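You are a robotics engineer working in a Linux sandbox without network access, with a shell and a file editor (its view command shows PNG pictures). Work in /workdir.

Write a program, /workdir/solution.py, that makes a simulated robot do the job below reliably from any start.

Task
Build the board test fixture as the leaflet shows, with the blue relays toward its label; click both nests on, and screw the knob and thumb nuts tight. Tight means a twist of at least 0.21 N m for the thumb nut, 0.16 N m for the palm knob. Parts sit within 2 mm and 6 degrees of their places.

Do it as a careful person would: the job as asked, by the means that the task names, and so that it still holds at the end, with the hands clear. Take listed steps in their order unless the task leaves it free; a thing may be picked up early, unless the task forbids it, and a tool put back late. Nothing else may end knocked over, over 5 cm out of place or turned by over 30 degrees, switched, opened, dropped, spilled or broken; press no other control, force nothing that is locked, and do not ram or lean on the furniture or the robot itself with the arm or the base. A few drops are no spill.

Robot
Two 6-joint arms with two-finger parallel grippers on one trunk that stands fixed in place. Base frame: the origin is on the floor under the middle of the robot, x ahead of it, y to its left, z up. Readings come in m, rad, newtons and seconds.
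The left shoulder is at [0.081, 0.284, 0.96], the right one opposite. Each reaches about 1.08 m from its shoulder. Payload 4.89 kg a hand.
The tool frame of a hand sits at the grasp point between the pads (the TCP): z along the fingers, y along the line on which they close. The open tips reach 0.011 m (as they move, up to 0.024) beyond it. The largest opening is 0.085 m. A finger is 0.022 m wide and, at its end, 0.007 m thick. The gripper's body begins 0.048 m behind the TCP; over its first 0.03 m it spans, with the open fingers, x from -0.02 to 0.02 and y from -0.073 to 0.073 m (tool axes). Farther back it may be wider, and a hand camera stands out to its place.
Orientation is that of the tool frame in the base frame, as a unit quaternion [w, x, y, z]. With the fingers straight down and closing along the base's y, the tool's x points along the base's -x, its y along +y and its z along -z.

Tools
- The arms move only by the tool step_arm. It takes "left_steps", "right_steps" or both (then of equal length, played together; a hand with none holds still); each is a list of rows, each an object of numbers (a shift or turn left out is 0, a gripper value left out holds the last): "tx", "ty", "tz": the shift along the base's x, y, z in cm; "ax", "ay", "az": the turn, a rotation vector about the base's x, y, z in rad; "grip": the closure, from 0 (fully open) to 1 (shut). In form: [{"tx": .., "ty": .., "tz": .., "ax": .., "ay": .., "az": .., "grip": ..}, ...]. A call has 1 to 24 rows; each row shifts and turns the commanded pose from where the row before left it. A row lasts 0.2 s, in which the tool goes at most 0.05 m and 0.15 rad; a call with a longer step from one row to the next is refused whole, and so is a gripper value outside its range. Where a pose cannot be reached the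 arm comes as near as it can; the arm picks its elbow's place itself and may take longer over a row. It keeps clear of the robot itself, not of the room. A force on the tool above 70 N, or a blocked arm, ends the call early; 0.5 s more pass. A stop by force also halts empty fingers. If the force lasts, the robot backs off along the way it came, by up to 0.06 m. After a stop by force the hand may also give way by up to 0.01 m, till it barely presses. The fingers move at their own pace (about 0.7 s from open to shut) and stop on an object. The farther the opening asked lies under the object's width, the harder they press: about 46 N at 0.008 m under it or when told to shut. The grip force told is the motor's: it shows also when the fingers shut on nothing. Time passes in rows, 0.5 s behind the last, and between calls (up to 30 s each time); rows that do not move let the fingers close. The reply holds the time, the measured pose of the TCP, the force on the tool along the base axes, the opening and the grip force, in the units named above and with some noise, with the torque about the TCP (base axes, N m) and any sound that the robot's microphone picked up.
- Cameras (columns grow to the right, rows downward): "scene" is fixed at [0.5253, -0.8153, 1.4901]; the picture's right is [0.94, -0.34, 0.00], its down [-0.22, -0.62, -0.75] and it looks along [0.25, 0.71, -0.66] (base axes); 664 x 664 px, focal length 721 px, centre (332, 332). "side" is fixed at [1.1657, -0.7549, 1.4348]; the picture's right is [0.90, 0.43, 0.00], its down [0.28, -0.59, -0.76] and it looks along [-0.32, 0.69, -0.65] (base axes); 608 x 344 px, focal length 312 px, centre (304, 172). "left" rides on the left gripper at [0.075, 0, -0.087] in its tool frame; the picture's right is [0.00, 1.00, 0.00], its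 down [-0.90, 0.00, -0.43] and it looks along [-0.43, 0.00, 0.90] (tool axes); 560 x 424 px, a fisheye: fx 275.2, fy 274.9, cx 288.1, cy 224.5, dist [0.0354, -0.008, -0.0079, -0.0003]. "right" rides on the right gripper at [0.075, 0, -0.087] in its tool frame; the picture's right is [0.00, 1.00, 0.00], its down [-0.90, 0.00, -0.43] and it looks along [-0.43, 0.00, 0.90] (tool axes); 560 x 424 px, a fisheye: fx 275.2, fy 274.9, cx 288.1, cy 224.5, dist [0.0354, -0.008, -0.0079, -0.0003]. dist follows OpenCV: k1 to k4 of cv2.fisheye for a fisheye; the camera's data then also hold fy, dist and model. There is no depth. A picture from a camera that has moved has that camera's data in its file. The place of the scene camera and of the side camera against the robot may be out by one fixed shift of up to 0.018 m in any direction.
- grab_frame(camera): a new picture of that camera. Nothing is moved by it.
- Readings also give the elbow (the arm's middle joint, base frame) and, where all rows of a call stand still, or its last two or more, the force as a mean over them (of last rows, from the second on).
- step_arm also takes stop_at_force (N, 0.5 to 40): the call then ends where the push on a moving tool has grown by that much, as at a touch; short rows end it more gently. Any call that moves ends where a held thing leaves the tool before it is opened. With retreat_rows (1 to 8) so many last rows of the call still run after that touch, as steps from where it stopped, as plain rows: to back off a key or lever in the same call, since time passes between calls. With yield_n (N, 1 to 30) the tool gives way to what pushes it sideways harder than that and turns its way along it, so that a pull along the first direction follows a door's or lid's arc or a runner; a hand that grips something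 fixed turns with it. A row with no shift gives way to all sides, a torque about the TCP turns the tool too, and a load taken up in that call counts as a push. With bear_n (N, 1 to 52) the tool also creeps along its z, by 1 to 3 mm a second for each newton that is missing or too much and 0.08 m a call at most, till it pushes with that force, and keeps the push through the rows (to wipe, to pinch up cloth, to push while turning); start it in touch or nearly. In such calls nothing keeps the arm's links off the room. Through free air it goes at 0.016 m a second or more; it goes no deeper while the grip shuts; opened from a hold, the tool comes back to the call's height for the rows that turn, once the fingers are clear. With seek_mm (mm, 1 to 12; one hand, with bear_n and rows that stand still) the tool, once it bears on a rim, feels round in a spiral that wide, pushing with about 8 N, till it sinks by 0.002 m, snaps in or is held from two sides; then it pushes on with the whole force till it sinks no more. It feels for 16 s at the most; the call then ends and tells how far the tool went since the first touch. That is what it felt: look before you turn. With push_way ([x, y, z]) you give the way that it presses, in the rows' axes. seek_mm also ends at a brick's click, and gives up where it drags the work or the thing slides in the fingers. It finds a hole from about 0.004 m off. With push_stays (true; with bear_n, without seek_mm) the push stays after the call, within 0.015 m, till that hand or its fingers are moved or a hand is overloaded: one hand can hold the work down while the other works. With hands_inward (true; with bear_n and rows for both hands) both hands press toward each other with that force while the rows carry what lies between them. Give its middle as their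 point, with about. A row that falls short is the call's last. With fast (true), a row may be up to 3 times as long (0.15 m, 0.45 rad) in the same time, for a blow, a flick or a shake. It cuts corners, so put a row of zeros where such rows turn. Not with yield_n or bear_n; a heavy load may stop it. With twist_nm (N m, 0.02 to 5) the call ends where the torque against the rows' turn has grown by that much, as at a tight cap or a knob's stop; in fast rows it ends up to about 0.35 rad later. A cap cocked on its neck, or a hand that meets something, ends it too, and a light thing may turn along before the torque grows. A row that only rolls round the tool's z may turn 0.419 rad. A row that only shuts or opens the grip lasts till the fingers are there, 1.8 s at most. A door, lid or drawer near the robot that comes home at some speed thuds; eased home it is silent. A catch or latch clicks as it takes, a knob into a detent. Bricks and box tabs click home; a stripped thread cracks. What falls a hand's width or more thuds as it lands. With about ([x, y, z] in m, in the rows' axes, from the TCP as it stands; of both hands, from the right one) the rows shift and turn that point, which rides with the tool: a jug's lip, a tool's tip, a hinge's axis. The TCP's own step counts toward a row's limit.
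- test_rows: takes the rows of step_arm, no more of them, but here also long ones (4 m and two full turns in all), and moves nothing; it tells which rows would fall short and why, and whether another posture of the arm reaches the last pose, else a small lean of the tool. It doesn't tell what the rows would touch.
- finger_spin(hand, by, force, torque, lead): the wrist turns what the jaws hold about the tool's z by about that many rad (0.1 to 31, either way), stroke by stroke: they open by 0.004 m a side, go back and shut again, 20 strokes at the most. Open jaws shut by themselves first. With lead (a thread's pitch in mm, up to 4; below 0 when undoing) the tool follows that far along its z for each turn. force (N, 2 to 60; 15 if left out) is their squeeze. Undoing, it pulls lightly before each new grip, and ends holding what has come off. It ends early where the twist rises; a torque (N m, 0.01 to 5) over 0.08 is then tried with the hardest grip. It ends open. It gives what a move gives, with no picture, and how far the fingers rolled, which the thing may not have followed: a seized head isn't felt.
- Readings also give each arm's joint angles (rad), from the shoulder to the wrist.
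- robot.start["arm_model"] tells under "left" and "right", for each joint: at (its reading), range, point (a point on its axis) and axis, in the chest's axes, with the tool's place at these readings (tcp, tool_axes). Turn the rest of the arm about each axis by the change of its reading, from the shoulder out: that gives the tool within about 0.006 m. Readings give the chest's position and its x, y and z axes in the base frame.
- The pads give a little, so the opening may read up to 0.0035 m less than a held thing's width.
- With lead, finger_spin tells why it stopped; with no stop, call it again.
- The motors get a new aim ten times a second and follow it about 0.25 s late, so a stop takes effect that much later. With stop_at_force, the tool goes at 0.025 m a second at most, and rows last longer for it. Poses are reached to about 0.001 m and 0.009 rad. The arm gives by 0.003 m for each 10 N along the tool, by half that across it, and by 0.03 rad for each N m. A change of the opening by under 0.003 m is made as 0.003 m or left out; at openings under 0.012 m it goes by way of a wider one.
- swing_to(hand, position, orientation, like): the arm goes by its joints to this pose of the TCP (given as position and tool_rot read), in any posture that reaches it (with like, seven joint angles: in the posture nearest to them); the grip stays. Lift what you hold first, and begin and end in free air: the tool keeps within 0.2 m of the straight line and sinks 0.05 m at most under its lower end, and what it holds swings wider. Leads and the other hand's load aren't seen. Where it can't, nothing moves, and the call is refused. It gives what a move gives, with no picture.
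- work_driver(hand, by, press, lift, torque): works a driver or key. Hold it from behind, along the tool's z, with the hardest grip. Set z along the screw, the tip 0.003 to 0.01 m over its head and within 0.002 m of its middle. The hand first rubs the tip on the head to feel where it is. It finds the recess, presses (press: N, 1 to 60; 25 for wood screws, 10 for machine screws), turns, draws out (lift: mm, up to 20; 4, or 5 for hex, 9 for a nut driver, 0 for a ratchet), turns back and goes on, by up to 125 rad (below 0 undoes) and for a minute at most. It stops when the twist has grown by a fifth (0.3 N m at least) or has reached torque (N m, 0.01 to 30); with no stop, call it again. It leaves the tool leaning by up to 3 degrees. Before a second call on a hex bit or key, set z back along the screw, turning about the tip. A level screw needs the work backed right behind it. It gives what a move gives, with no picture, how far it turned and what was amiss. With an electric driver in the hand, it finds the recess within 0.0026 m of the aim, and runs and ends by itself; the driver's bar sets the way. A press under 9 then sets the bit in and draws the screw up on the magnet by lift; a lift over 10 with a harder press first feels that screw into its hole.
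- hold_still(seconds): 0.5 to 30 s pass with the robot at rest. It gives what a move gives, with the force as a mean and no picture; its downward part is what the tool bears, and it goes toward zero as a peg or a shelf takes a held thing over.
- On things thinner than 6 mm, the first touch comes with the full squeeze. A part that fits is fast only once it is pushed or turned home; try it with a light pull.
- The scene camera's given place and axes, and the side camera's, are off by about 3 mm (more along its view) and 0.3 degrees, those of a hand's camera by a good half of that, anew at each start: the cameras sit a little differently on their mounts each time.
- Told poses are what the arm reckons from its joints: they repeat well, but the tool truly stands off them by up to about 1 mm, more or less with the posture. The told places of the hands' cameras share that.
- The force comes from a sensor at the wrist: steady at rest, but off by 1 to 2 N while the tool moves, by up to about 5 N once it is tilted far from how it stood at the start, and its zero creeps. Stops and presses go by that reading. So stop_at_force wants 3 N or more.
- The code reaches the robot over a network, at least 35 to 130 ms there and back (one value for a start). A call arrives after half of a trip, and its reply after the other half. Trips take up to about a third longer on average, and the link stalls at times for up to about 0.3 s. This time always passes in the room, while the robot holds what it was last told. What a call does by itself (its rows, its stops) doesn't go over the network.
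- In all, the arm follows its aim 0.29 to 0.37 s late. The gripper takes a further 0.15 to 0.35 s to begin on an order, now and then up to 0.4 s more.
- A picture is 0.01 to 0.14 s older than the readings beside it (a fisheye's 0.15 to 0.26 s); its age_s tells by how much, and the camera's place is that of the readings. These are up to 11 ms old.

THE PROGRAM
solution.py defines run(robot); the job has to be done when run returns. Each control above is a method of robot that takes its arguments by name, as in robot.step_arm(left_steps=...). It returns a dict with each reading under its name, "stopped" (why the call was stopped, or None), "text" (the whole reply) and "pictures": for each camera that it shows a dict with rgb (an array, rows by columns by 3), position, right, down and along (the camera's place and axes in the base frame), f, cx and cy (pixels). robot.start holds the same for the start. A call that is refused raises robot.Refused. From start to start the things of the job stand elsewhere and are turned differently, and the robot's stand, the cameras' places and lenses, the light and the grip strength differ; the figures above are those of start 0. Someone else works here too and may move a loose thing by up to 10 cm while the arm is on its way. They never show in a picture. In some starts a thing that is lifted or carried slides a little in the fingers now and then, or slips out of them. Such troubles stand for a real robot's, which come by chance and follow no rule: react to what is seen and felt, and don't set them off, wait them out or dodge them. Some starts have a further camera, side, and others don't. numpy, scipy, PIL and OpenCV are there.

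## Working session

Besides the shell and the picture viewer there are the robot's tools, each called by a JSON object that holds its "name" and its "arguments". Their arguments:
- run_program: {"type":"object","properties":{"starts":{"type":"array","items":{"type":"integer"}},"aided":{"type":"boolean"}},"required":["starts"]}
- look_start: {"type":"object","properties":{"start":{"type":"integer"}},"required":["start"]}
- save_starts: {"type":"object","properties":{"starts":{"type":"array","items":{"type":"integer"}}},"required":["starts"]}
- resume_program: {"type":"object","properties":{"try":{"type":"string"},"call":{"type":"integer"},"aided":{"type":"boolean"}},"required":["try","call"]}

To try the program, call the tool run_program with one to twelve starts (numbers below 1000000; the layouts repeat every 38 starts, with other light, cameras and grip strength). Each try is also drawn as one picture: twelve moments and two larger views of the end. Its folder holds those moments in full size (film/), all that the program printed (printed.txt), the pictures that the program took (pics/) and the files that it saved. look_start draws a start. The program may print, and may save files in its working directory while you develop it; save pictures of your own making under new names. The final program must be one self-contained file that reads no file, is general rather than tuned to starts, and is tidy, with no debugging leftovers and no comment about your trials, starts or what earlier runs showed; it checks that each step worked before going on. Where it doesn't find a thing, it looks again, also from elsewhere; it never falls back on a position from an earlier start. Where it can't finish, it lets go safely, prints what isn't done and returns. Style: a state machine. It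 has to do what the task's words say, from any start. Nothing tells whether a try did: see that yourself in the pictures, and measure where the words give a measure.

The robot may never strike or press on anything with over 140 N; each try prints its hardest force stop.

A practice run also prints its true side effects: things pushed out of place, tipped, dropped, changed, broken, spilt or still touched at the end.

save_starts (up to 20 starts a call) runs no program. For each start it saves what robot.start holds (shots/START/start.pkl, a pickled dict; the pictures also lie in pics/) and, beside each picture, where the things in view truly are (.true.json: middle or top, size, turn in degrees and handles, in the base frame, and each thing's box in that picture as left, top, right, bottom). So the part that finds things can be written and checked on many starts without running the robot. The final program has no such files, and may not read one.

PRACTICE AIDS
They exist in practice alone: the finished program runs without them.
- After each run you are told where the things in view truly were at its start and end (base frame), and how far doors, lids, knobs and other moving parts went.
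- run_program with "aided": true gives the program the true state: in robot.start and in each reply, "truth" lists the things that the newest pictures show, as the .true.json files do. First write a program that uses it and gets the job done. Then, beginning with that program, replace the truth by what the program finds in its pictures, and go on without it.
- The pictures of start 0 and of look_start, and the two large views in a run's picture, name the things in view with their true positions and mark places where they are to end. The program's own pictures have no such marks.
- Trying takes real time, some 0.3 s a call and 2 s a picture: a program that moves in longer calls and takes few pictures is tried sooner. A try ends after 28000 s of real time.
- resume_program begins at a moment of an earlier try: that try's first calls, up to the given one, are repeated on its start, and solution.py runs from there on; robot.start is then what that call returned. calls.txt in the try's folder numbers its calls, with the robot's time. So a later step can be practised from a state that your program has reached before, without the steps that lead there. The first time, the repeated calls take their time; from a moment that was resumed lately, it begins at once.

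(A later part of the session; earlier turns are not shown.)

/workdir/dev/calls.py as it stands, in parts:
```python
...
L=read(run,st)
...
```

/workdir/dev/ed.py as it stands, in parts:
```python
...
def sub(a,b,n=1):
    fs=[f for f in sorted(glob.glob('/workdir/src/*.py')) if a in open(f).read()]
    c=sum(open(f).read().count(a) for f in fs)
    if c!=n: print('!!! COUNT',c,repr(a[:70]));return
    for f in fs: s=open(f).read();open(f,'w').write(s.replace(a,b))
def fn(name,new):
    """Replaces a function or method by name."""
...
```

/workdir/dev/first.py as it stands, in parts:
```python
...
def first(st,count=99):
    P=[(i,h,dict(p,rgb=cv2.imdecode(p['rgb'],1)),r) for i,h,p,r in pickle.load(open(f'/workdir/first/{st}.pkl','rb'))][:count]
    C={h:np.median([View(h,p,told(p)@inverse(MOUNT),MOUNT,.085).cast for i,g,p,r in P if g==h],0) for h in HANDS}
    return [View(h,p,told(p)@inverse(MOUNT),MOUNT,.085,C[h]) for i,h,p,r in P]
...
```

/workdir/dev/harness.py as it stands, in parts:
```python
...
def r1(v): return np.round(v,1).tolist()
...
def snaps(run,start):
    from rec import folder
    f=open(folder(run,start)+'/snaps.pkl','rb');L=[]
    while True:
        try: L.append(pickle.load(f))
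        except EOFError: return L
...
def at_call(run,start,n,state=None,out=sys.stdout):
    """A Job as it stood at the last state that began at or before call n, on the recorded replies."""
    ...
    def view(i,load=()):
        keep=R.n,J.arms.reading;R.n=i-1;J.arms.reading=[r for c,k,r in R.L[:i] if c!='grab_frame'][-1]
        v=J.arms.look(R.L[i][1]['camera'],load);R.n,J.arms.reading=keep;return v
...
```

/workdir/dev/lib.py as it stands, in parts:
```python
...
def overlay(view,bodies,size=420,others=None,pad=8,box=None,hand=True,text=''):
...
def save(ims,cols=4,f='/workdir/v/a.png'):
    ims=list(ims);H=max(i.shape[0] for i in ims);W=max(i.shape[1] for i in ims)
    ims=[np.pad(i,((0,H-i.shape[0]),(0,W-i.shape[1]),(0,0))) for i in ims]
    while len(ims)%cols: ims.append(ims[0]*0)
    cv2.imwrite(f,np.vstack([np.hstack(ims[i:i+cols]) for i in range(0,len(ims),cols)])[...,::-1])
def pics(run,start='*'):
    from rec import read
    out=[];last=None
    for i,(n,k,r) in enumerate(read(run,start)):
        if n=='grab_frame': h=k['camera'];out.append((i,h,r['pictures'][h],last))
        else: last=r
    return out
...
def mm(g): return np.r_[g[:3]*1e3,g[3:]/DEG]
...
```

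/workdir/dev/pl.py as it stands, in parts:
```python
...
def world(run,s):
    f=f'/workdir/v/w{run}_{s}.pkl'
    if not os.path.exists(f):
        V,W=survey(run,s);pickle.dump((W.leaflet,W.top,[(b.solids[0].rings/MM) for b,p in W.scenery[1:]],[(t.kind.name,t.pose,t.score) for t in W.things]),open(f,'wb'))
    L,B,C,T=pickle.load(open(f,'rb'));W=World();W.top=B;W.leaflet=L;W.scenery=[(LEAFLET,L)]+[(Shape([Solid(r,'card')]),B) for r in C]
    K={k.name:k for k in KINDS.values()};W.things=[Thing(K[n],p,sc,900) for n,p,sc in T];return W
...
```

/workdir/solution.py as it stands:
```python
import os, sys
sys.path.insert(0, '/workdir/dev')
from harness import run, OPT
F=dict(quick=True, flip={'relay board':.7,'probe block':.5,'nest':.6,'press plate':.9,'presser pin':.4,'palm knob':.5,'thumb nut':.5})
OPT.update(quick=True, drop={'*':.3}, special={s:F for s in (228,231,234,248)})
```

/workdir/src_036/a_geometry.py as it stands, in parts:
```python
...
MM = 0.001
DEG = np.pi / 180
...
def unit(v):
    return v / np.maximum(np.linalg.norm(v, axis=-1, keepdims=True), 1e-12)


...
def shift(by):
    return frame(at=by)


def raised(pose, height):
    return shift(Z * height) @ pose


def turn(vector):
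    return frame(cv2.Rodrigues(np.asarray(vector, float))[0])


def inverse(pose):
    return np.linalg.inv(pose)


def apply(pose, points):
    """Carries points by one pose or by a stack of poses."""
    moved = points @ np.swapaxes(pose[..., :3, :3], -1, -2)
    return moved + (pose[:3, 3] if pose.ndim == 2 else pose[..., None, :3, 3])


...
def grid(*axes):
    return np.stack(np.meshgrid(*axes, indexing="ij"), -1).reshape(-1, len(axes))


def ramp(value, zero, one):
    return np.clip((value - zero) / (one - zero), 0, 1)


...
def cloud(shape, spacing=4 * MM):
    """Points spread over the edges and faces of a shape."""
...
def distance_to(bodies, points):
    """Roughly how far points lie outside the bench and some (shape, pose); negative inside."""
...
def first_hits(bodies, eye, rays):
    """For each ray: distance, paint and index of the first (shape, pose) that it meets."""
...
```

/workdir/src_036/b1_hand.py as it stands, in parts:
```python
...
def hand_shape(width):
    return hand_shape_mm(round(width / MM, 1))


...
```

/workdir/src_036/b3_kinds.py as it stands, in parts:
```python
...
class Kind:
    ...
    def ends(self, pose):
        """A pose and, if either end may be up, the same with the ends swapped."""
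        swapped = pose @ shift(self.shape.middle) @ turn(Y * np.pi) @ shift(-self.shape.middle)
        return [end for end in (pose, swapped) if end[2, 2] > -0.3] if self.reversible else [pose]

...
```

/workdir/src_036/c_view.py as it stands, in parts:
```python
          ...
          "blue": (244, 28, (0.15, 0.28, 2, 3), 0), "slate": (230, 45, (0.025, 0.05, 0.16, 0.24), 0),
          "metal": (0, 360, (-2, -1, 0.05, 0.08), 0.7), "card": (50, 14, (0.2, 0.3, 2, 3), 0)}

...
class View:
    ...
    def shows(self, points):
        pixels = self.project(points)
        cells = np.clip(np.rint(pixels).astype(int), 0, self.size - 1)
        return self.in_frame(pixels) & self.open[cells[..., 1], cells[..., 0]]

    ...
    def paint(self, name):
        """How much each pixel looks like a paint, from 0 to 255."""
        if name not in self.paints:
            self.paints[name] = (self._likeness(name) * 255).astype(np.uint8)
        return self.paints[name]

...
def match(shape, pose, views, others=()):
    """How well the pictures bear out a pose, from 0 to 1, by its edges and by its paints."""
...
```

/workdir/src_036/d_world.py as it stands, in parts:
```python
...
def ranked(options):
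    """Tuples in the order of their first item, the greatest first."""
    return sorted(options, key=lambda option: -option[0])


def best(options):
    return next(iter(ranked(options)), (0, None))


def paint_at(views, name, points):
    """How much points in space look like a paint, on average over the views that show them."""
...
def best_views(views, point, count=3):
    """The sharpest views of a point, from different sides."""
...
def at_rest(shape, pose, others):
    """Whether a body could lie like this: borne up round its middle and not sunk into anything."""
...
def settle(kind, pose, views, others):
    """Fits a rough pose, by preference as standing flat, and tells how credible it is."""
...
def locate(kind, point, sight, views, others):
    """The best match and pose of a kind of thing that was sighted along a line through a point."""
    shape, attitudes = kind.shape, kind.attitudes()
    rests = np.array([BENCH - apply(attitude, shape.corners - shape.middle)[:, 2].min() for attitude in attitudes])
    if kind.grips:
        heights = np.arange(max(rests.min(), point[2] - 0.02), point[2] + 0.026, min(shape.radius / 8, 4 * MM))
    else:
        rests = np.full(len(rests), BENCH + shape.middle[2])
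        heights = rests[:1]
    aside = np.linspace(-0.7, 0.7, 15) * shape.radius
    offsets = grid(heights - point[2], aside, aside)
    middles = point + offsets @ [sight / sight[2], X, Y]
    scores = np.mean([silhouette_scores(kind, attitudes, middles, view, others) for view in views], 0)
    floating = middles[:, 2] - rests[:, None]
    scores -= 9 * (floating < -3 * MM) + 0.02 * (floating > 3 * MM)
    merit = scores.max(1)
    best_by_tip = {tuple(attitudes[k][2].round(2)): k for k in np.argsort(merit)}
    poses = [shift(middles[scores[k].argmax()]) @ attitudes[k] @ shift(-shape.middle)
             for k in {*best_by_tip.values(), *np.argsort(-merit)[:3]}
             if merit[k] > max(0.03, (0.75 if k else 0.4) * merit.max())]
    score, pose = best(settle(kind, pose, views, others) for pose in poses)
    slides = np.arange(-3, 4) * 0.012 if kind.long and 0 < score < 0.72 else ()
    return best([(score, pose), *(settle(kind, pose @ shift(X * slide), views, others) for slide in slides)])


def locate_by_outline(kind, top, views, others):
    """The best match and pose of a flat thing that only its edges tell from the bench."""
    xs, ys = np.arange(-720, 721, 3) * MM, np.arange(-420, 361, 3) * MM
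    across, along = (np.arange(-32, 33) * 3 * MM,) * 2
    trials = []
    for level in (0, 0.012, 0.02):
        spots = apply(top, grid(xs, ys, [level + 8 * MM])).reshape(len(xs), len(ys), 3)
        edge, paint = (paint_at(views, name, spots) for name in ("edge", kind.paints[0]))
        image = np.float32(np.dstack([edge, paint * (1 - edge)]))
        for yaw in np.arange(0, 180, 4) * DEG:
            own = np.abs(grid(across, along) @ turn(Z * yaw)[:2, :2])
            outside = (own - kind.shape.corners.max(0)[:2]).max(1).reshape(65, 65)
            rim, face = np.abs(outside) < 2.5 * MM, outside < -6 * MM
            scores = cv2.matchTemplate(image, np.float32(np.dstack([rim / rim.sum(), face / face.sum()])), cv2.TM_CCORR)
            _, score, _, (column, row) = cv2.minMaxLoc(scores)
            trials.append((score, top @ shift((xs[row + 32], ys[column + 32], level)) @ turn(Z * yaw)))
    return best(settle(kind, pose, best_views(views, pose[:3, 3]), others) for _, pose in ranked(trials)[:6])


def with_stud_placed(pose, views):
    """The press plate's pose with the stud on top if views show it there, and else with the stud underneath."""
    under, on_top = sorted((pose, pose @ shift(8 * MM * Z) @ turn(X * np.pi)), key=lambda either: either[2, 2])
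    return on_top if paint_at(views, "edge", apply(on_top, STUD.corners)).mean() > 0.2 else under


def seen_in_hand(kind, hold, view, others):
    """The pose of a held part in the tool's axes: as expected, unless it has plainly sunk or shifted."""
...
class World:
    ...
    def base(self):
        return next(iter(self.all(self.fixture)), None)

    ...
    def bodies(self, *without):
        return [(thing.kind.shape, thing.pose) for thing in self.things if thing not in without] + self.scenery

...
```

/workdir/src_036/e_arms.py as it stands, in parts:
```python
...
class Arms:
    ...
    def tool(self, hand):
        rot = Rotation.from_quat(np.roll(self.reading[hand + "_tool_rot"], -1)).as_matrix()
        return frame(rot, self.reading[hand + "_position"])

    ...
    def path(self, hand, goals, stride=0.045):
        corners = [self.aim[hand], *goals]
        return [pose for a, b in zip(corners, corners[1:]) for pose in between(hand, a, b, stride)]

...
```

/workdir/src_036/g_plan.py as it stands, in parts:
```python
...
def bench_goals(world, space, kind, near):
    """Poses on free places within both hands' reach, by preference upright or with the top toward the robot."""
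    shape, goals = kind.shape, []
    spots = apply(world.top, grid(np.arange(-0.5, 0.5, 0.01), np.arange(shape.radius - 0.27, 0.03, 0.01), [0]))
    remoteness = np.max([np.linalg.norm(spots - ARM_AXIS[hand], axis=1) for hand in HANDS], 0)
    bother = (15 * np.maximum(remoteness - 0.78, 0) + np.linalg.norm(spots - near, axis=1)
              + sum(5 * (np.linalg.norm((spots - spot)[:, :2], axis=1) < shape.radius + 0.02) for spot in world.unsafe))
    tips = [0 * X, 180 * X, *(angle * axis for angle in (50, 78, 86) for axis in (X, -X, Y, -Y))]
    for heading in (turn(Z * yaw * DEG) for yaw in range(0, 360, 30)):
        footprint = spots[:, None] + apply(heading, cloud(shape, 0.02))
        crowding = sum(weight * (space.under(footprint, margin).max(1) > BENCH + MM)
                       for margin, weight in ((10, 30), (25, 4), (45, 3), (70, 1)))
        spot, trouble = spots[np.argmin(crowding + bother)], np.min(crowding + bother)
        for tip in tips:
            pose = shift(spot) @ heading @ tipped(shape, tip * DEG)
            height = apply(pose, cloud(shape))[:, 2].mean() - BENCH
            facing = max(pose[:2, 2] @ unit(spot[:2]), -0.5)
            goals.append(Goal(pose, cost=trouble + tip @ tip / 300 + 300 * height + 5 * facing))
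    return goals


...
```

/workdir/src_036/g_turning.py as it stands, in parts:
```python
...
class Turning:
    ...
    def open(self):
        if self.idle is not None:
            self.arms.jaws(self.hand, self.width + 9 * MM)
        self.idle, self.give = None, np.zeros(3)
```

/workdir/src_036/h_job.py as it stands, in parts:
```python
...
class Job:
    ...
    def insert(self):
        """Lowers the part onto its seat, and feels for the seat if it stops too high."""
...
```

```bash
cd /workdir && cat src/b1_hand.py | sed -n 4,40p; python3 dev/calls.py 36:243 372 377 | cut -c1-130; cat > /tmp/a.py <<'E'
import sys;sys.path.insert(0,'dev')
from harness import *
ims=[]
for n,m in((371,376),(382,387),(398,404)):
    J=at_call(36,243,n,'grasp');P=J.plan;B=J.world.base.pose
    R=J.arms.robot;r=R.L[m][2];J.arms.reading=r;t=J.arms.tool(P.hand)
    print(P.grip.width,P.opening,r1((inverse(B)@P.pick)[:3,3]*1e3),(inverse(B)@P.pick)[:3,2].round(2),'stop',r1(mm(gap(P.pick,t))))
    H=cloud(hand_shape(P.opening));d=distance_to(J.world.bodies(),apply(t,H));k=np.argsort(d)[:3];print(r1(d[k]*1e3),r1(H[k]*1e3),r1(apply(inverse(B)@t,H[k])*1e3))
    v=J.view(J.pics(n+1,m)[0]);ims.append(overlay(v,[(NEST,J.part.pose)],480,box=(80,100,480,424),text=str(v.n)))
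save(ims,3)
E
python3 /tmp/a.py
```

```text
OPEN = 0.0852


def tip_length(width):
    """How far the finger tips reach beyond the TCP at an opening."""
    return np.sqrt(0.0575 ** 2 - (width / 2 - 0.0057) ** 2) - 0.0334


def gripper_link(side, joints, half_width):
    """A flat piece of a finger, drawn round joints given as the tool's y, z and a radius."""
    corners = [(side * (y + r * np.cos(a)), z + r * np.sin(a))
               for y, z, r in joints for a in np.arange(8) * np.pi / 4]
    outline = cv2.convexHull(np.array(corners, np.float32))[:, 0]
    return Solid([[(x, y, z) for y, z in outline] for x in (-half_width, half_width)], UNTRACKED)


def hand_shape(width):
    return hand_shape_mm(round(width / MM, 1))


@lru_cache(64)
def hand_shape_mm(opening):
    half, tip = opening / 2, tip_length(opening * MM) / MM
    swing = np.arcsin((half - 5.7) / 57.5) - 0.57
    pivot, knuckle, heel = (13.2, -77.9, 6.5), (half + 7.5, tip - 44.5, 6.2), (half + 25.5, tip - 51, 5.2)
    crank = (30.6 + 31.8 * np.cos(swing), -84 - 31.8 * np.sin(swing), 6)
    solids = [Solid([rectangle(70, 84, -90), rectangle(40, 66, -57), rectangle(30, 46, -52)], UNTRACKED)]
    for side in (1, -1):
        pad = [rectangle(length, 6.6, tip - back, (0, side * (half + 3.4)))
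               for back, length in ((37.4, 22), (3.4, 22), (0, 16))]
        solids += [Solid(pad, "black"),
                   gripper_link(side, [(half + 8.5, tip - 18, 3), (half + 9.5, tip - 44, 3)], 7.5),
                   gripper_link(side, [knuckle, heel], 13.5),
                   gripper_link(side, [knuckle, pivot], 19.5),
                   gripper_link(side, [heel, crank], 13.5)]
    return Shape(solids, spacing=1.5 * MM, creases=False)
372  r 1   [43.0] 689.1 [0.7074, 0.1325, 0.8811] w 0.0429 0.1 [0.7, -0.1, -0.1] [0.01, 0.1, -0.01]  
373  r 14 [7.5, -57.4, 0.5]   692.7 [0.7144, 0.0747, 0.882] w 0.0429 0.0 [1.0, 2.2, 1.3] [-0.34, 0.05, 0.13]  
374  r 4 [0.2, 0.2, -33.7] {'stop_at_force': 8}  695.1 [0.7147, 0.0749, 0.8484] w 0.0429 0.0 [1.2, 0.6, 1.1] [-0.17, 0.05, 0.14]  
375 pic right
376  r 7 [-0.0, -0.2, -35.2] {'stop_at_force': 6}  697.5 [0.715, 0.0753, 0.8175] w 0.0424 0.1 [0.2, 1.8, 2.9] [-0.31, -0.02, 0.13]
377  r 4 [0.0, 0.0, 64.0]   699.1 [0.715, 0.075, 0.8817] w 0.0429 0.1 [1.0, 1.3, 0.6] [-0.18, 0.04, 0.11]  
0.04 0.043000000000000003 [24.5, 10.4, 73.1] [ 0.03 -0.78 -0.62] stop [0.2, 0.2, 4.3, 0.6, 0.2, 0.1]
[0.5, 0.6, 0.7] [[11.0, 21.6, 14.7], [9.0, 21.6, 16.5], [7.3, 21.6, 18.5]] [[45.9, 6.3, 59.6], [46.0, 3.7, 60.1], [46.2, 1.1, 60.2]]
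0.04 0.045 [25.2, -10.5, 73.4] [-0.    0.79 -0.61] stop [-0.5, -0.4, 3.6, -0.0, 0.0, -0.2]
[2.0, 2.0, 2.1] [[1.6, 22.6, 21.6], [4.8, 22.6, 21.6], [8.0, 22.6, 21.6]] [[3.1, 6.0, 62.5], [3.1, 4.0, 60.0], [3.1, 2.0, 57.5]]
0.04 0.045 [25.3, 10.4, 73.4] [-0.   -0.79 -0.62] stop [0.9, -0.8, 4.5, 0.3, -0.3, -0.1]
[1.1, 1.1, 1.1] [[-8.0, 29.2, 21.6], [-9.5, 29.2, 19.9], [-11.0, 29.2, 18.2]] [[-4.9, -0.8, 58.6], [-4.9, 1.5, 58.5], [-4.9, 3.7, 58.3]]
```

View /workdir/v/a.png

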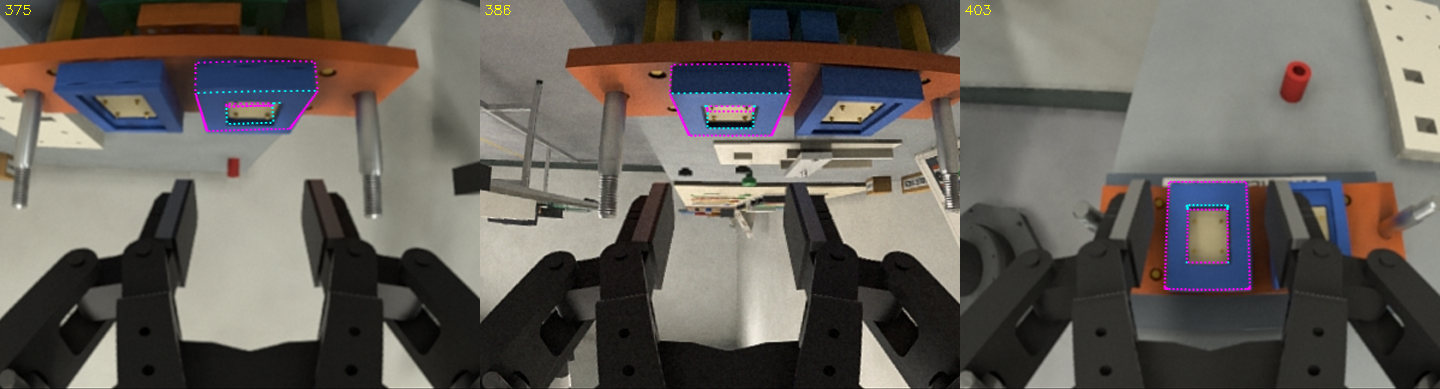

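```bash
cd /workdir && cat dev/ed.py; grep -h "study > .* press plate" runs/02[5-9]*/log.txt runs/03*/log.txt | grep " err(" | sed 's/.* s\(0\.[0-9]*\) .*/\1/' | sort | uniq -c | tr '\n' ' '; grep -h "survey >" runs/03[56]*/log.txt runs/027*/log.txt | grep -o "('plate', [0-9.]*)" | tr '\n' ' '; cat > /tmp/a.py <<'E'
import sys;sys.path.insert(0,'dev')
from harness import *
import re
S=[]
for f in sorted(glob.glob('runs/0[23]*/snaps.pkl')):
    run,st=re.findall(r'\d+',os.path.dirname(f))
    try: L=snaps(int(run),int(st))
    except Exception as e: continue
    d=[d for d in L if d['state']=='choose'][:1]
    if d and d[0]['n']<60: S+=[round(float(t[2]),2) for t in d[0]['things'] if t[0]=='press plate']
print(sorted(S))
E
python3 /tmp/a.py
```

```text
import glob
def sub(a,b,n=1):
    fs=[f for f in sorted(glob.glob('/workdir/src/*.py')) if a in open(f).read()]
    c=sum(open(f).read().count(a) for f in fs)
    if c!=n: print('!!! COUNT',c,repr(a[:70]));return
    for f in fs: s=open(f).read();open(f,'w').write(s.replace(a,b))
def fn(name,new):
    """Replaces a function or method by name."""
    import ast
    hits=[]
    for f in sorted(glob.glob('/workdir/src/*.py')):
        s=open(f).read();T=ast.parse(s)
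        for top in T.body:
            for n in [top]+(top.body if isinstance(top,ast.ClassDef) else []):
                if isinstance(n,(ast.FunctionDef,ast.ClassDef)) and name in(n.name,f'{top.name}.{n.name}'): hits.append((f,s,n))
    if len(hits)!=1: print('!!! HITS',len(hits),name);return
    f,s,n=hits[0];L=s.split('\n');a=min([n.lineno]+[d.lineno for d in n.decorator_list])-1
    L[a:n.end_lineno+(0 if new else 1 if n.col_offset else 2)]=new.strip('\n').split('\n') if new else []
    open(f,'w').write('\n'.join(L))
      1 0.67       3 0.68       4 0.69       1 0.70       1 0.71       1 0.72       3 0.73       9 0.74       5 0.75       1 0.89       4 0.91       2 0.92       1 0.93       8 0.94       3 0.95       5 0.96       9 0.97      10 0.98       2 0.99       1 [446] study > grasp press plate [875.7, -67.1, 749.1] up1.00 s1.00 r c1.2 lean0/0 g6/6 err(1,-0,0;0/0) cpu140 t822 real16  [0.66, 0.66, 0.67, 0.68, 0.68, 0.68, 0.69, 0.69, 0.69, 0.69, 0.69, 0.69, 0.69, 0.7, 0.7, 0.7, 0.7, 0.7, 0.7, 0.7, 0.71, 0.71, 0.71, 0.71, 0.71, 0.71, 0.71, 0.71, 0.71, 0.71, 0.71, 0.71, 0.72, 0.72, 0.72, 0.72, 0.72, 0.72, 0.72, 0.72, 0.72, 0.73, 0.73, 0.73, 0.73, 0.73, 0.73, 0.73, 0.73, 0.74, 0.74, 0.74, 0.74, 0.74, 0.74, 0.74, 0.74, 0.74, 0.74, 0.74, 0.74, 0.74, 0.74, 0.74, 0.75, 0.75, 0.75, 0.75, 0.75, 0.75, 0.75, 0.75, 0.75, 0.76, 0.76, 0.76, 0.76]
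```

```bash
cd /workdir && cat > /tmp/e.py <<'E'
import sys;sys.path.insert(0,'dev')
from ed import *
fn('credibility','''
def credibility(shape, pose, views, others):
    """The match, lessened for a pose that is not at rest, and for a colourless part against a confusing ground."""
    score = match(shape, pose, views, others)
    if shape.solids[0].paint == "metal":
        score *= ramp(score, 0.3, 0.85)
    elif shape.solids[0].paint in ("white", "black"):
        middle = apply(pose, shape.middle)
        grounds = [first_hits(others, view.eye, unit(middle - view.eye)[None])[1] for view in views]
        score *= 1 - 0.25 * np.isin(grounds, ("", "metal", "orange"), invert=True).mean()
    return score * (1 if shape.radius > 0.1 or at_rest(shape, pose, others) else 0.75) + 0.05 * (pose[2, 2] > 0.9999)
''')
E
python3 /tmp/e.py; cat > dev/pp.py <<'E'
"""Press plate finding after drops: every follow/search/study with the plate off its tray."""
import sys;sys.path.insert(0,'/workdir/dev')
from harness import *
import re
from multiprocessing import Pool
def one(a):
    run,st,n0,n1=a
    J=at_call(run,st,n0,out=open('/dev/null','w'));W=J.world;K=KINDS[PRESS_PLATE];L=J.arms.robot.L
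    P=J.pics(n0+1,n1)[:3];out=''
    T=[t for i in P for t in L[i][2].get('truth',[]) if t['name']=='press plate'][:1]
    if not T or (T[0]['tilt']<1 and abs(T[0]['centre'][2]-.7695)<.002): return ''
    W.things=[t for t in W.things if t.kind is not K]
    for k in range(1,len(P)+1):
        V=[J.view(i) for i in P[:k]];t0=time.process_time()
        s,p=locate_by_outline(K,W.top,V,W.bodies())
        e=np.linalg.norm((apply(p,K.shape.middle)-T[0]['centre'])[:2])*1e3
        out+=f' | s{s:.2f} e{e:.0f} t{np.arccos(p[2,2].clip(-1,1))/DEG:.0f}'
    return f"{run}:{st} {n0} z{T[0]['centre'][2]*1e3:.0f} tilt{T[0]['tilt']}"+out
jobs=[]
for f in sorted(glob.glob('/workdir/runs/0[234]*/snaps.pkl')):
    d=os.path.dirname(f)
    if not os.path.isdir(d+'/keep'): continue
    run,st=map(int,re.findall(r'\d+',d));L=snaps(run,st)
    jobs+=[(run,st,a['n'],b['n']) for a,b in zip(L,L[1:]) if a['kind']=='press plate' and a['state'] in('follow','search','study')][:4]
with Pool(4) as p: print('\n'.join(x for x in p.map(one,jobs) if x))
E
time python3 dev/pp.py
```

```text
27:152 866 z750 tilt164 | s0.69 e2 t16
27:152 869 z750 tilt164 | s0.70 e3 t16 | s0.68 e3 t16
27:160 482 z749 tilt0 | s1.00 e1 t0
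27:160 485 z749 tilt0 | s0.91 e1 t0 | s0.96 e1 t0
27:171 944 z749 tilt0 | s0.91 e1 t0
27:171 947 z749 tilt0 | s1.00 e1 t1 | s0.96 e1 t0
27:172 878 z754 tilt6 | s0.64 e1 t4
27:172 881 z754 tilt6 | s0.66 e0 t5 | s0.68 e0 t5
27:179 430 z749 tilt0 | s1.01 e1 t1
27:179 433 z749 tilt0 | s0.93 e1 t0 | s0.96 e1 t0
27:179 444 z749 tilt0 | s0.90 e1 t0 | s0.94 e1 t1
27:189 434 z749 tilt0 | s0.98 e1 t0
27:189 438 z749 tilt0 | s0.91 e0 t0 | s0.95 e0 t0
36:228 534 z788 tilt142 | s0.34 e19 t0 | s0.32 e19 t0
36:228 539 z788 tilt142 | s0.41 e17 t40
36:228 543 z788 tilt142 | s0.42 e17 t0 | s0.30 e16 t0
36:231 444 z766 tilt130 | s0.61 e4 t45 | s0.67 e8 t50
36:231 449 z766 tilt130 | s0.53 e5 t33 | s0.33 e10 t23
36:231 463 z766 tilt130 | s0.49 e6 t21 | s0.68 e9 t50
36:234 775 z752 tilt171 | s0.86 e1 t9 | s0.81 e2 t9
36:234 780 z752 tilt171 | s0.93 e3 t9 | s0.91 e3 t9
36:234 801 z749 tilt0 | s0.98 e1 t0 | s0.96 e1 t0
36:241 571 z766 tilt3 | s0.95 e1 t0
36:241 574 z766 tilt3 | s0.95 e1 t3 | s0.92 e1 t4
36:241 589 z762 tilt30 | s0.39 e222 t0
36:248 380 z750 tilt147 | s0.71 e6 t33 | s0.68 e6 t33
36:248 385 z750 tilt147 | s0.71 e6 t33 | s0.70 e6 t32
36:248 395 z750 tilt147 | s0.70 e6 t33 | s0.69 e6 t32
real	0m52.915s
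user	1m38.782s
sys	0m1.185s
```

```bash
cd /workdir && N=90 python3 dev/lg.py 36:228 | cut -c1-150| awk '/press plate/{f=1} f' | head -24; cat > /tmp/a.py <<'E'
import sys;sys.path.insert(0,'dev')
from harness import *
ims=[]
for st,n in((228,534),(228,543),(231,449)):
    J=at_call(36,st,n,out=open('/dev/null','w'))
    for i in J.pics(n+1,n+12)[:2]:
        ims.append(overlay(J.view(i),[],380,box=(60,0,500,330),text=f'{st}:{i}'))
save(ims,3)
E
python3 /tmp/a.py
```

```text
[519] grasp press plate [871.8, -250.9, 769.0] up1.00 s0.94 r c0.1 lean0/0 g6/6 err(-0,0,0;0/0) 
[519]   FLIPPING r c50.5 lean52/48 g6/6 RELAY -0.17
[534] set_down > choose  
[539] choose press plate [772.6, 12.2, 823.4] up-0.17 s0.94  ERR(-26,20,35;100/142) 
[543] follow > choose  [([816.4, -3.6, 749.6], 0.66)]
[550] choose press plate [816.4, -3.6, 749.6] up1.00 s0.66  ERR(17,4,-38;0/142) 
[554] grasp press plate [799.0, -8.1, 787.0] up-0.79 s0.89 r c29.9 lean56/49 g4/6 RELAY err(-0,-0,-1;142/142) 
[554]   FLIPPED press plate
[562] grasp SETBACK the fingers missed the press plate 
[569] choose press plate [799.0, -8.1, 787.0] up-0.79 s0.89  ERR(-31,-22,9;142/153) 
[571] follow > choose  [([850.2, 14.1, 749.5], 0.67)]
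[576] grasp press plate [850.7, 12.3, 738.6] up-1.00 s0.56 l c61.7 lean45/49 g2/6 RELAY ERR(21,-2,-39;180/153) 
[579] grasp SETBACK the left hand was held up  2 (left hand): the force on the tool changed by as much as was asked; the c
[589] grasp press plate [843.3, 5.7, 749.6] up-1.00 s0.63 l c61.2 lean45/49 g6/6 RELAY ERR(13,-8,-28;180/153) 
[598]   hold [0.1, 0.1, -0.3, -0.2, -0.0, -0.1] 0.47 ERR(3,-9,-27;180/152)
[602]   lower False [-0.2, -0.8, -9.2, -0.2, -0.2, 0.2]
[604] set_down > choose  
[609] choose press plate [633.4, 89.9, 825.5] up0.07 s0.63  ERR(330,83,801;86/162) 
[613] choose press plate [854.6, -143.6, 749.2] up1.00 s0.50  ERR(552,-151,725;0/162) 
[617] choose press plate [824.2, -339.4, 748.1] up1.00 s0.55  ERR(521,-346,724;0/162) 
[619] search > choose  [([1156.4, -217.5, 749.5], 0.59)]
[624] push press plate [1178.8, -215.0, 737.5] up-1.00 s0.54  ERR(875,-222,714;180/162) 
[624] push SETBACK no way to get at the press plate 
[630] choose press plate [1178.8, -215.0, 737.5] up-1.00 s0.54  ERR(875,-222,714;180/162) 
```

View /workdir/v/a.png

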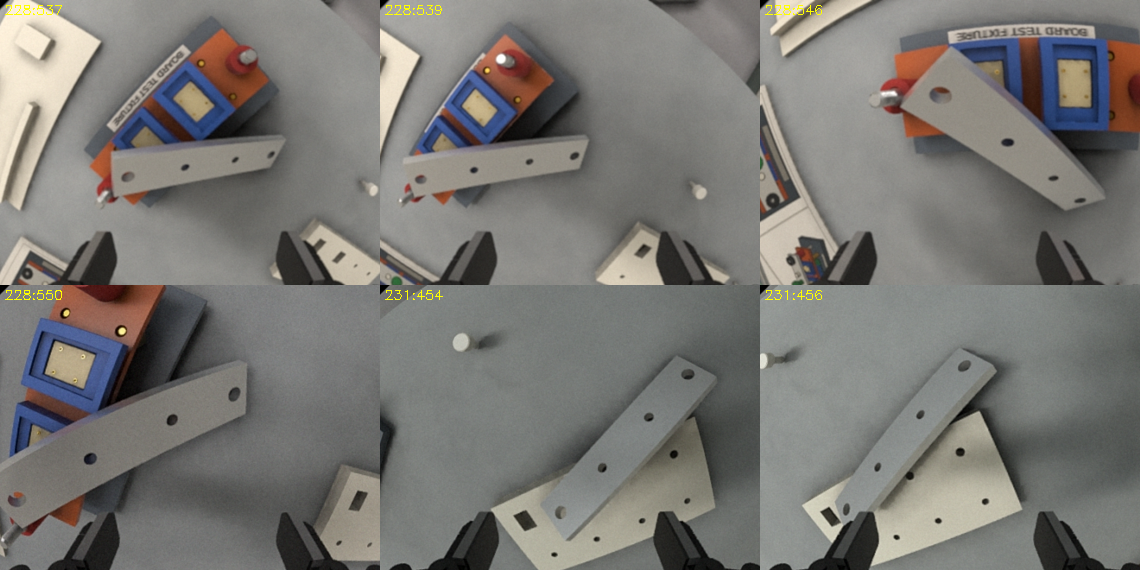

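```bash
cd /workdir && cat > /tmp/e.py <<'E'
import sys;sys.path.insert(0,'dev')
from ed import *
sub('''    score, pose = best(settle(kind, pose, views, others) for pose in poses)
    slides = np.arange(-3, 4) * 0.012 if kind.long and 0 < score < 0.72 else ()
    return best([(score, pose), *(settle(kind, pose @ shift(X * slide), views, others) for slide in slides)])
''','''    find = best(settle(kind, pose, views, others) for pose in poses)
    return jolted(kind, *find, views, others) if kind.long else find


def jolted(kind, score, pose, views, others):
    """Improves a poor find of a plate by fitting it anew from poses round it, for as long as that helps."""
    if not 0.12 < score < 0.72:
        return score, pose
    jolts = [*(shift(X * slide * MM) for slide in (-36, -24, -12, 12, 24, 36)),
             *(turn(axis * tilt * DEG) for axis in (X, Y / 2, Y) for tilt in (-30, 30)), shift(-15 * MM * Z),
             shift(15 * MM * Z), turned_over(8 * MM)]
    find = best([(score, pose), *(settle(kind, pose @ jolt, views, others) for jolt in jolts)])
    return jolted(kind, *find, views, others) if find[0] > score + 0.02 else find
''')
sub('''            _, score, _, (column, row) = cv2.minMaxLoc(scores)
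            trials.append((score, top @ shift((xs[row + 32], ys[column + 32], level)) @ turn(Z * yaw)))
    return best(settle(kind, pose, best_views(views, pose[:3, 3]), others) for _, pose in ranked(trials)[:6])
''','''            _, score, _, (column, row) = cv2.minMaxLoc(scores)
            trials.append((score, top @ shift((xs[row + 32], ys[column + 32], level)) @ turn(Z * yaw)))
    poses, find = [pose for _, pose in ranked(trials)], (0, None)
    for _ in range(4):
        if poses and find[0] < CERTAIN:
            near = [np.linalg.norm((pose - poses[0])[:2, 3]) < 0.06 for pose in poses]
            clearest = best_views(views, poses[0][:3, 3])
            rough = best(settle(kind, poses[k], clearest, others) for k in np.flatnonzero(near)[:4])
            find = best([find, jolted(kind, *rough, clearest, others)])
            poses = [pose for pose, tried in zip(poses, near) if not tried]
    return find
''')
sub("for level in (0, 0.012, 0.02):","for level in (0, 0.012, 0.02, 0.04, 0.07):")
sub("pose @ shift(8 * MM * Z) @ turn(X * np.pi))","pose @ turned_over(8 * MM))")
sub("        swapped = pose @ shift(self.shape.middle) @ turn(Y * np.pi) @ shift(-self.shape.middle)\n","        swapped = pose @ turned_over(2 * self.shape.middle[2])\n")
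E
python3 /tmp/e.py; sed -n 1,80p src/a_geometry.py
```

```text
"""Builds the board test fixture.

Every thing on the bench has a simple solid model. The hand cameras find the things by colour and
then fit the models to the edges in their pictures. A height map of the bench serves to choose
hand, grip and lean for each part. The state machine, class Job, is at the end of the file.
"""
import itertools
from contextlib import contextmanager
from dataclasses import dataclass, replace
from functools import cached_property, lru_cache

import cv2
import numpy as np
from scipy.spatial.transform import Rotation

MM = 0.001
DEG = np.pi / 180
X, Y, Z = np.eye(3)
HANDS = ("left", "right")
BENCH, BENCH_HALVES = 0.74, np.array([0.64, 0.32])
UNTRACKED = "plain"


# ---------------------------------------------------------------- poses

def unit(v):
    return v / np.maximum(np.linalg.norm(v, axis=-1, keepdims=True), 1e-12)


def frame(rot=np.eye(3), at=(0, 0, 0)):
    pose = np.eye(4)
    pose[:3, :3], pose[:3, 3] = rot, at
    return pose


def shift(by):
    return frame(at=by)


def raised(pose, height):
    return shift(Z * height) @ pose


def turn(vector):
    return frame(cv2.Rodrigues(np.asarray(vector, float))[0])


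def inverse(pose):
    return np.linalg.inv(pose)


def apply(pose, points):
    """Carries points by one pose or by a stack of poses."""
    moved = points @ np.swapaxes(pose[..., :3, :3], -1, -2)
    return moved + (pose[:3, 3] if pose.ndim == 2 else pose[..., None, :3, 3])


def nudged(pose, step):
    """Shifts a pose and turns it about its own origin, in the outer axes."""
    return frame(turn(step[3:6])[:3, :3] @ pose[:3, :3], pose[:3, 3] + step[:3])


def gap(a, b):
    """The step that nudges pose a into pose b."""
    spin = Rotation.from_matrix(b[:3, :3] @ a[:3, :3].T).as_rotvec()
    return np.r_[b[:3, 3] - a[:3, 3], spin]


def aligned(pose, own_axis, direction):
    """Turns a pose the shortest way until one of its axes points along direction."""
    now = pose[:3, :3] @ own_axis
    about = np.cross(now, direction)
    angle = np.arctan2(np.linalg.norm(about), now @ direction)
    return nudged(pose, np.r_[0, 0, 0, unit(about) * angle])


def grid(*axes):
    return np.stack(np.meshgrid(*axes, indexing="ij"), -1).reshape(-1, len(axes))
```

```bash
cd /workdir && cat > /tmp/e.py <<'E'
import sys;sys.path.insert(0,'dev')
from ed import *
sub('''def inverse(pose):''','''def turned_over(height):
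    """The pose that swaps top and bottom of a body of some height."""
    return raised(turn(Y * np.pi), height)


def inverse(pose):''')
sub('''    tips = [0 * X, 180 * X, *(angle * axis for angle in (50, 78, 86) for axis in (X, -X, Y, -Y))]
''','''    axes = (X, -X) if kind.long else (X, -X, Y, -Y)
    tips = [0 * X, 180 * X, *(angle * axis for angle in (50, 78, 86) for axis in axes)]
''')
E
python3 /tmp/e.py; sed -i "s/out+=f' | s{s:.2f} e{e:.0f} t{np.arccos(p\[2,2\].clip(-1,1))\/DEG:.0f}'/out+=f' | s{s:.2f} e{e:.0f} t{np.arccos(p[2,2].clip(-1,1))\/DEG:.0f} {time.process_time()-t0:.0f}s'/; s/\]\[:4\]$/][:9]/" dev/pp.py; time python3 dev/pp.py | grep -v "tilt0 | s[01].[09]"
```

```text
27:152 866 z750 tilt164 | s0.90 e1 t153 3s
27:152 869 z750 tilt164 | s0.97 e0 t164 3s | s0.93 e0 t164 3s
27:172 878 z754 tilt6 | s0.64 e1 t4 5s
27:172 881 z754 tilt6 | s0.66 e0 t5 3s | s0.68 e0 t5 3s
27:179 482 z749 tilt0 | s0.89 e0 t0 2s | s0.94 e0 t0 3s
36:228 534 z788 tilt142 | s0.66 e15 t150 6s | s0.87 e7 t38 4s
36:228 539 z788 tilt142 | s0.69 e25 t145 3s
36:228 543 z788 tilt142 | s0.79 e3 t152 4s | s0.86 e0 t142 4s
36:228 550 z788 tilt142 | s0.88 e7 t38 5s | s0.33 e236 t167 9s
36:228 564 z778 tilt153 | s0.88 e1 t153 6s | s0.85 e5 t26 7s
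36:228 569 z778 tilt153 | s0.86 e4 t27 3s
36:228 571 z778 tilt153 | s0.89 e4 t27 2s | s0.90 e4 t26 5s
36:228 581 z778 tilt153 | s0.91 e5 t27 3s | s0.51 e254 t180 9s
36:231 444 z766 tilt130 | s0.92 e1 t130 3s | s0.89 e1 t130 3s
36:231 449 z766 tilt130 | s0.92 e1 t130 3s | s0.92 e1 t130 4s
36:231 463 z766 tilt130 | s0.90 e1 t130 2s | s0.91 e1 t130 3s
36:231 474 z766 tilt130 | s0.72 e9 t169 3s | s0.91 e1 t130 3s
36:231 485 z766 tilt125 | s0.91 e1 t126 3s | s0.91 e1 t126 4s
36:231 496 z766 tilt120 | s0.92 e1 t121 3s | s0.92 e2 t121 7s
36:231 514 z749 tilt0 | s0.88 e1 t0 2s | s0.95 e1 t1 3s
36:234 775 z752 tilt171 | s0.86 e1 t9 2s | s0.81 e2 t9 3s
36:234 780 z752 tilt171 | s0.93 e3 t9 2s | s0.91 e3 t9 3s
36:241 571 z766 tilt3 | s0.95 e1 t0 2s
36:241 574 z766 tilt3 | s0.95 e1 t3 2s | s0.92 e1 t4 3s
36:241 589 z762 tilt30 | s0.56 e244 t43 7s
36:241 593 z762 tilt30 | s0.62 e246 t175 8s | s0.46 e221 t168 8s
36:241 602 z762 tilt30 | s0.66 e290 t114 5s | s0.56 e206 t146 7s
36:241 609 z762 tilt30 | s0.62 e249 t173 6s | s0.51 e223 t180 8s
36:241 618 z762 tilt30 | s0.60 e235 t168 6s | s0.50 e205 t180 6s
36:241 624 z762 tilt30 | s0.58 e228 t172 5s | s0.68 e227 t150 7s
36:248 380 z750 tilt147 | s0.96 e1 t148 2s | s0.89 e1 t148 3s
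36:248 385 z750 tilt147 | s0.71 e6 t33 3s | s0.95 e1 t148 3s
36:248 395 z750 tilt147 | s0.70 e6 t33 3s | s0.94 e0 t148 3s
36:248 408 z750 tilt147 | s0.70 e6 t33 2s | s0.94 e0 t149 3s
36:248 420 z750 tilt147 | s0.70 e6 t33 2s | s0.94 e1 t149 3s
real	3m14.226s
user	6m0.551s
sys	0m1.304s
```

```bash
cd /workdir && cat > /tmp/a.py <<'E'
import sys;sys.path.insert(0,'dev')
from harness import *
import lib
ims=[];K=KINDS[PRESS_PLATE]
j0=lib.jolted
def j(k,s,p,V,O):
    print('  ',round(s,2),r1(p[:3,3]*1e3),round(p[2,2],2));return j0(k,s,p,V,O)
for st,n,k in((241,589,1),(241,602,1),(241,624,2),(228,581,2)):
    lib.jolted=j if n==589 else j0
    J=at_call(36,st,n,out=open('/dev/null','w'));W=J.world;W.things=[t for t in W.things if t.kind is not K]
    V=[J.view(i) for i in J.pics(n+1,n+12)[:k]]
    s,p=locate_by_outline(K,W.top,V,W.bodies());print(st,n,round(s,2),r1(p[:3,3]*1e3),at_rest(K.shape,p,W.bodies()),round(match(K.shape,p,V,W.bodies()),2),len(best_views(V,p[:3,3])))
    ims.append(overlay(V[0],[(K.shape,p)],400,W.bodies(),box=(0,0,560,424),text=f'{st}:{n}'))
save(ims,4)
E
python3 /tmp/a.py
```

```text
   0.33 [686.0, -404.1, 740.0] 1.0
   0.37 [657.9, -404.0, 739.9] 1.0
   0.43 [657.7, -402.9, 759.0] -1.0
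   0.48 [646.1, -402.9, 759.0] -1.0
   0.39 [879.7, -199.9, 740.0] 1.0
   0.46 [867.9, -206.1, 759.0] -1.0
   0.56 [878.5, -209.7, 757.1] -0.94
   0.24 [732.7, -201.3, 824.5] 1.0
   0.3 [792.2, -203.8, 819.7] 1.0
   0.41 [772.5, -207.8, 851.6] 0.78
   0.48 [826.1, -212.3, 804.4] 0.74
   0.51 [888.4, -198.9, 747.0] 0.73
   0.53 [899.1, -185.9, 737.0] 0.73
   0.56 [893.5, -162.6, 741.9] 0.73
241 589 0.56 [893.5, -162.6, 741.9] False 0.81 1
241 602 0.66 [929.0, -304.9, 779.9] False 0.87 1
241 624 0.68 [881.4, -255.0, 831.7] False 0.58 2
228 581 0.51 [924.4, 249.3, 758.8] True 0.7 1
```

View /workdir/v/a.png

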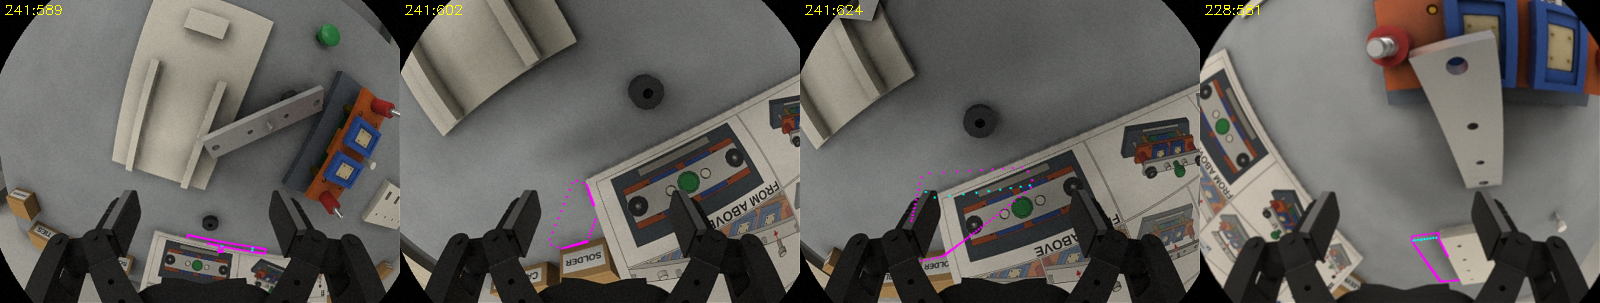

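```bash
cd /workdir && cat > /tmp/a.py <<'E'
import sys;sys.path.insert(0,'dev')
from harness import *
ims=[];K=KINDS[PRESS_PLATE]
for st,n in((241,589),(228,581)):
    J=at_call(36,st,n,out=open('/dev/null','w'));W=J.world
    v=J.view(J.pics(n+1,n+12)[0]);print([t for t in J.arms.robot.L[v.n][2]['truth'] if t['name']=='press plate'][0])
    ims+=[cv2.resize(np.dstack([v.paint('metal'),v.paint('edge'),v.paint('metal')]),(420,318)),cv2.resize(cv2.applyColorMap(np.uint8(np.clip(v.chroma*1275,0,255)),2)[...,::-1],(420,318))]
save(ims,4)
E
python3 /tmp/a.py
```

```text
{'name': 'press plate', 'centre': [0.658, -0.195, 0.762], 'size': [0.17, 0.04, 0.019], 'yaw': -45.0, 'tilt': 30, 'foot_top_z': [0.741, 0.783]}
{'name': 'press plate', 'centre': [0.83, 0.014, 0.778], 'size': [0.17, 0.04, 0.019], 'yaw': -89.0, 'tilt': 153, 'foot_top_z': [0.73, 0.825]}
```

View /workdir/v/a.png

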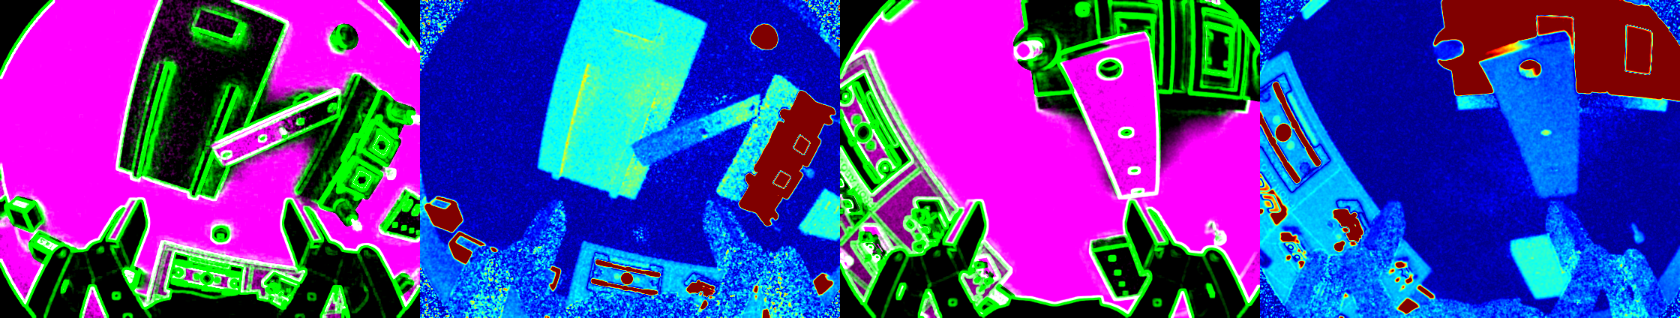

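```bash
cd /workdir && cat > /tmp/e.py <<'E'
import sys;sys.path.insert(0,'dev')
from ed import *
fn('locate_by_outline','''
def outlines(kind, top, views):
    """Level poses in which both long sides of a plate and its holes lie on edges of the pictures, the best first."""
    xs, ys = np.arange(-720, 721, 3) * MM, np.arange(-420, 361, 3) * MM
    stencil, trials = grid(*(np.arange(-32, 33) * 3 * MM,) * 2).reshape(65, 65, 2), []
    for level in (0, 0.012, 0.02, 0.04, 0.07):
        spots = apply(top, grid(xs, ys, [level + 8 * MM])).reshape(len(xs), len(ys), 3)
        edge, paint = (paint_at(views, name, spots) for name in ("edge", kind.paints[0]))
        for yaw in np.arange(0, 180, 4) * DEG:
            own = stencil @ turn(Z * yaw)[:2, :2]
            outside = (np.abs(own) - kind.shape.corners.max(0)[:2]).max(-1)
            holes = np.any([np.linalg.norm(own / MM - at, axis=-1) < 5 for at in POSTS + WINDOWS], 0)
            sides = [mean_under(edge, (np.abs(outside) < 2.5 * MM) & (own[..., 1] * side > 0)) for side in (1, -1)]
            scores = 2 * np.minimum(*sides) + mean_under(edge, holes) + mean_under(paint - edge, outside < -6 * MM)
            _, score, _, (column, row) = cv2.minMaxLoc(scores)
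            trials.append((score, top @ shift((xs[row + 32], ys[column + 32], level)) @ turn(Z * yaw)))
    return [pose for _, pose in ranked(trials)]


def mean_under(image, mask):
    return cv2.matchTemplate(np.float32(image), np.float32(mask / mask.sum()), cv2.TM_CCORR)


def locate_by_outline(kind, top, views, others):
    """The best match and pose of a plate that only its edges tell from the bench."""
    poses, find = outlines(kind, top, views), (0, None)
    for _ in range(4):
        if poses and find[0] < CERTAIN:
            near = [np.linalg.norm((pose - poses[0])[:2, 3]) < 0.06 for pose in poses]
            clearest = best_views(views, poses[0][:3, 3])
            rough = best(settle(kind, poses[k], clearest, others) for k in np.flatnonzero(near)[:4])
            find = best([find, jolted(kind, *rough, clearest, others)])
            poses = [pose for pose, tried in zip(poses, near) if not tried]
    return find
''')
sub('''        score *= ramp(score, 0.3, 0.85)
''','''        sunk = np.mean(distance_to(others, apply(pose, cloud(shape))) < -2 * MM)
        shown = max((view.shows(apply(pose, shape.points)).mean() for view in views), default=0)
        score *= ramp(score, 0.3, 0.85) * ramp(sunk, 0.35, 0.15) * ramp(shown, 0.3, 0.6)
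''')
sub('"metal": (0, 360, (-2, -1, 0.05, 0.08), 0.7)','"metal": (0, 360, (-2, -1, 0.05, 0.11), 0.65)')
E
python3 /tmp/e.py; grep -n "def distance_to" -A14 src/a_geometry.py; sed -i 's/^    return f"{run}:{st} {n0}/    if not sys.argv[1:] and all(float(s)>.8 and int(e)<8 for s,e in re.findall(r"s(\\S+) e(\\d+)",out)): return ""\n&/' dev/pp.py; time python3 dev/pp.py
```

```text
217:def distance_to(bodies, points):
218-    """Roughly how far points lie outside the bench and some (shape, pose); negative inside."""
219-    distance = points[:, 2] - BENCH
220-    for shape, pose in bodies:
221-        local = apply(inverse(pose), points)
222-        for solid in shape.solids if np.linalg.norm(local - shape.middle, axis=1).min() < shape.radius + 0.01 else ():
223-            distance = np.minimum(distance, (local @ solid.normals.T - solid.levels).max(1))
224-    return distance
225-
226-
227-def first_hits(bodies, eye, rays):
228-    """For each ray: distance, paint and index of the first (shape, pose) that it meets."""
229-    depth = np.full(len(rays), np.inf)
230-    paint = np.full(len(rays), "", "U8")
231-    owner = np.full(len(rays), -1)
27:172 878 z754 tilt6 | s0.76 e1 t0 2s
27:172 881 z754 tilt6 | s0.68 e0 t5 2s | s0.70 e1 t175 2s
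36:228 534 z788 tilt142 | s0.89 e7 t38 2s | s0.90 e435 t25 3s
36:228 543 z788 tilt142 | s0.57 e271 t33 3s | s0.57 e271 t33 3s
36:228 550 z788 tilt142 | s0.90 e7 t38 2s | s0.57 e58 t140 6s
36:228 581 z778 tilt153 | s0.57 e241 t33 3s | s0.57 e241 t33 3s
36:241 589 z762 tilt30 | s0.64 e6 t150 6s
36:241 593 z762 tilt30 | s0.48 e283 t0 2s | s0.05 e353 t0 2s
36:241 602 z762 tilt30 | s0.49 e264 t0 3s | s0.31 e387 t0 4s
36:241 609 z762 tilt30 | s0.10 e253 t0 2s | s0.11 e284 t0 2s
36:241 618 z762 tilt30 | s0.55 e284 t0 4s | s0.10 e410 t15 2s
36:241 624 z762 tilt30 | s0.63 e266 t0 3s | s0.38 e286 t30 4s
real	2m13.234s
user	4m17.275s
sys	0m1.128s
```

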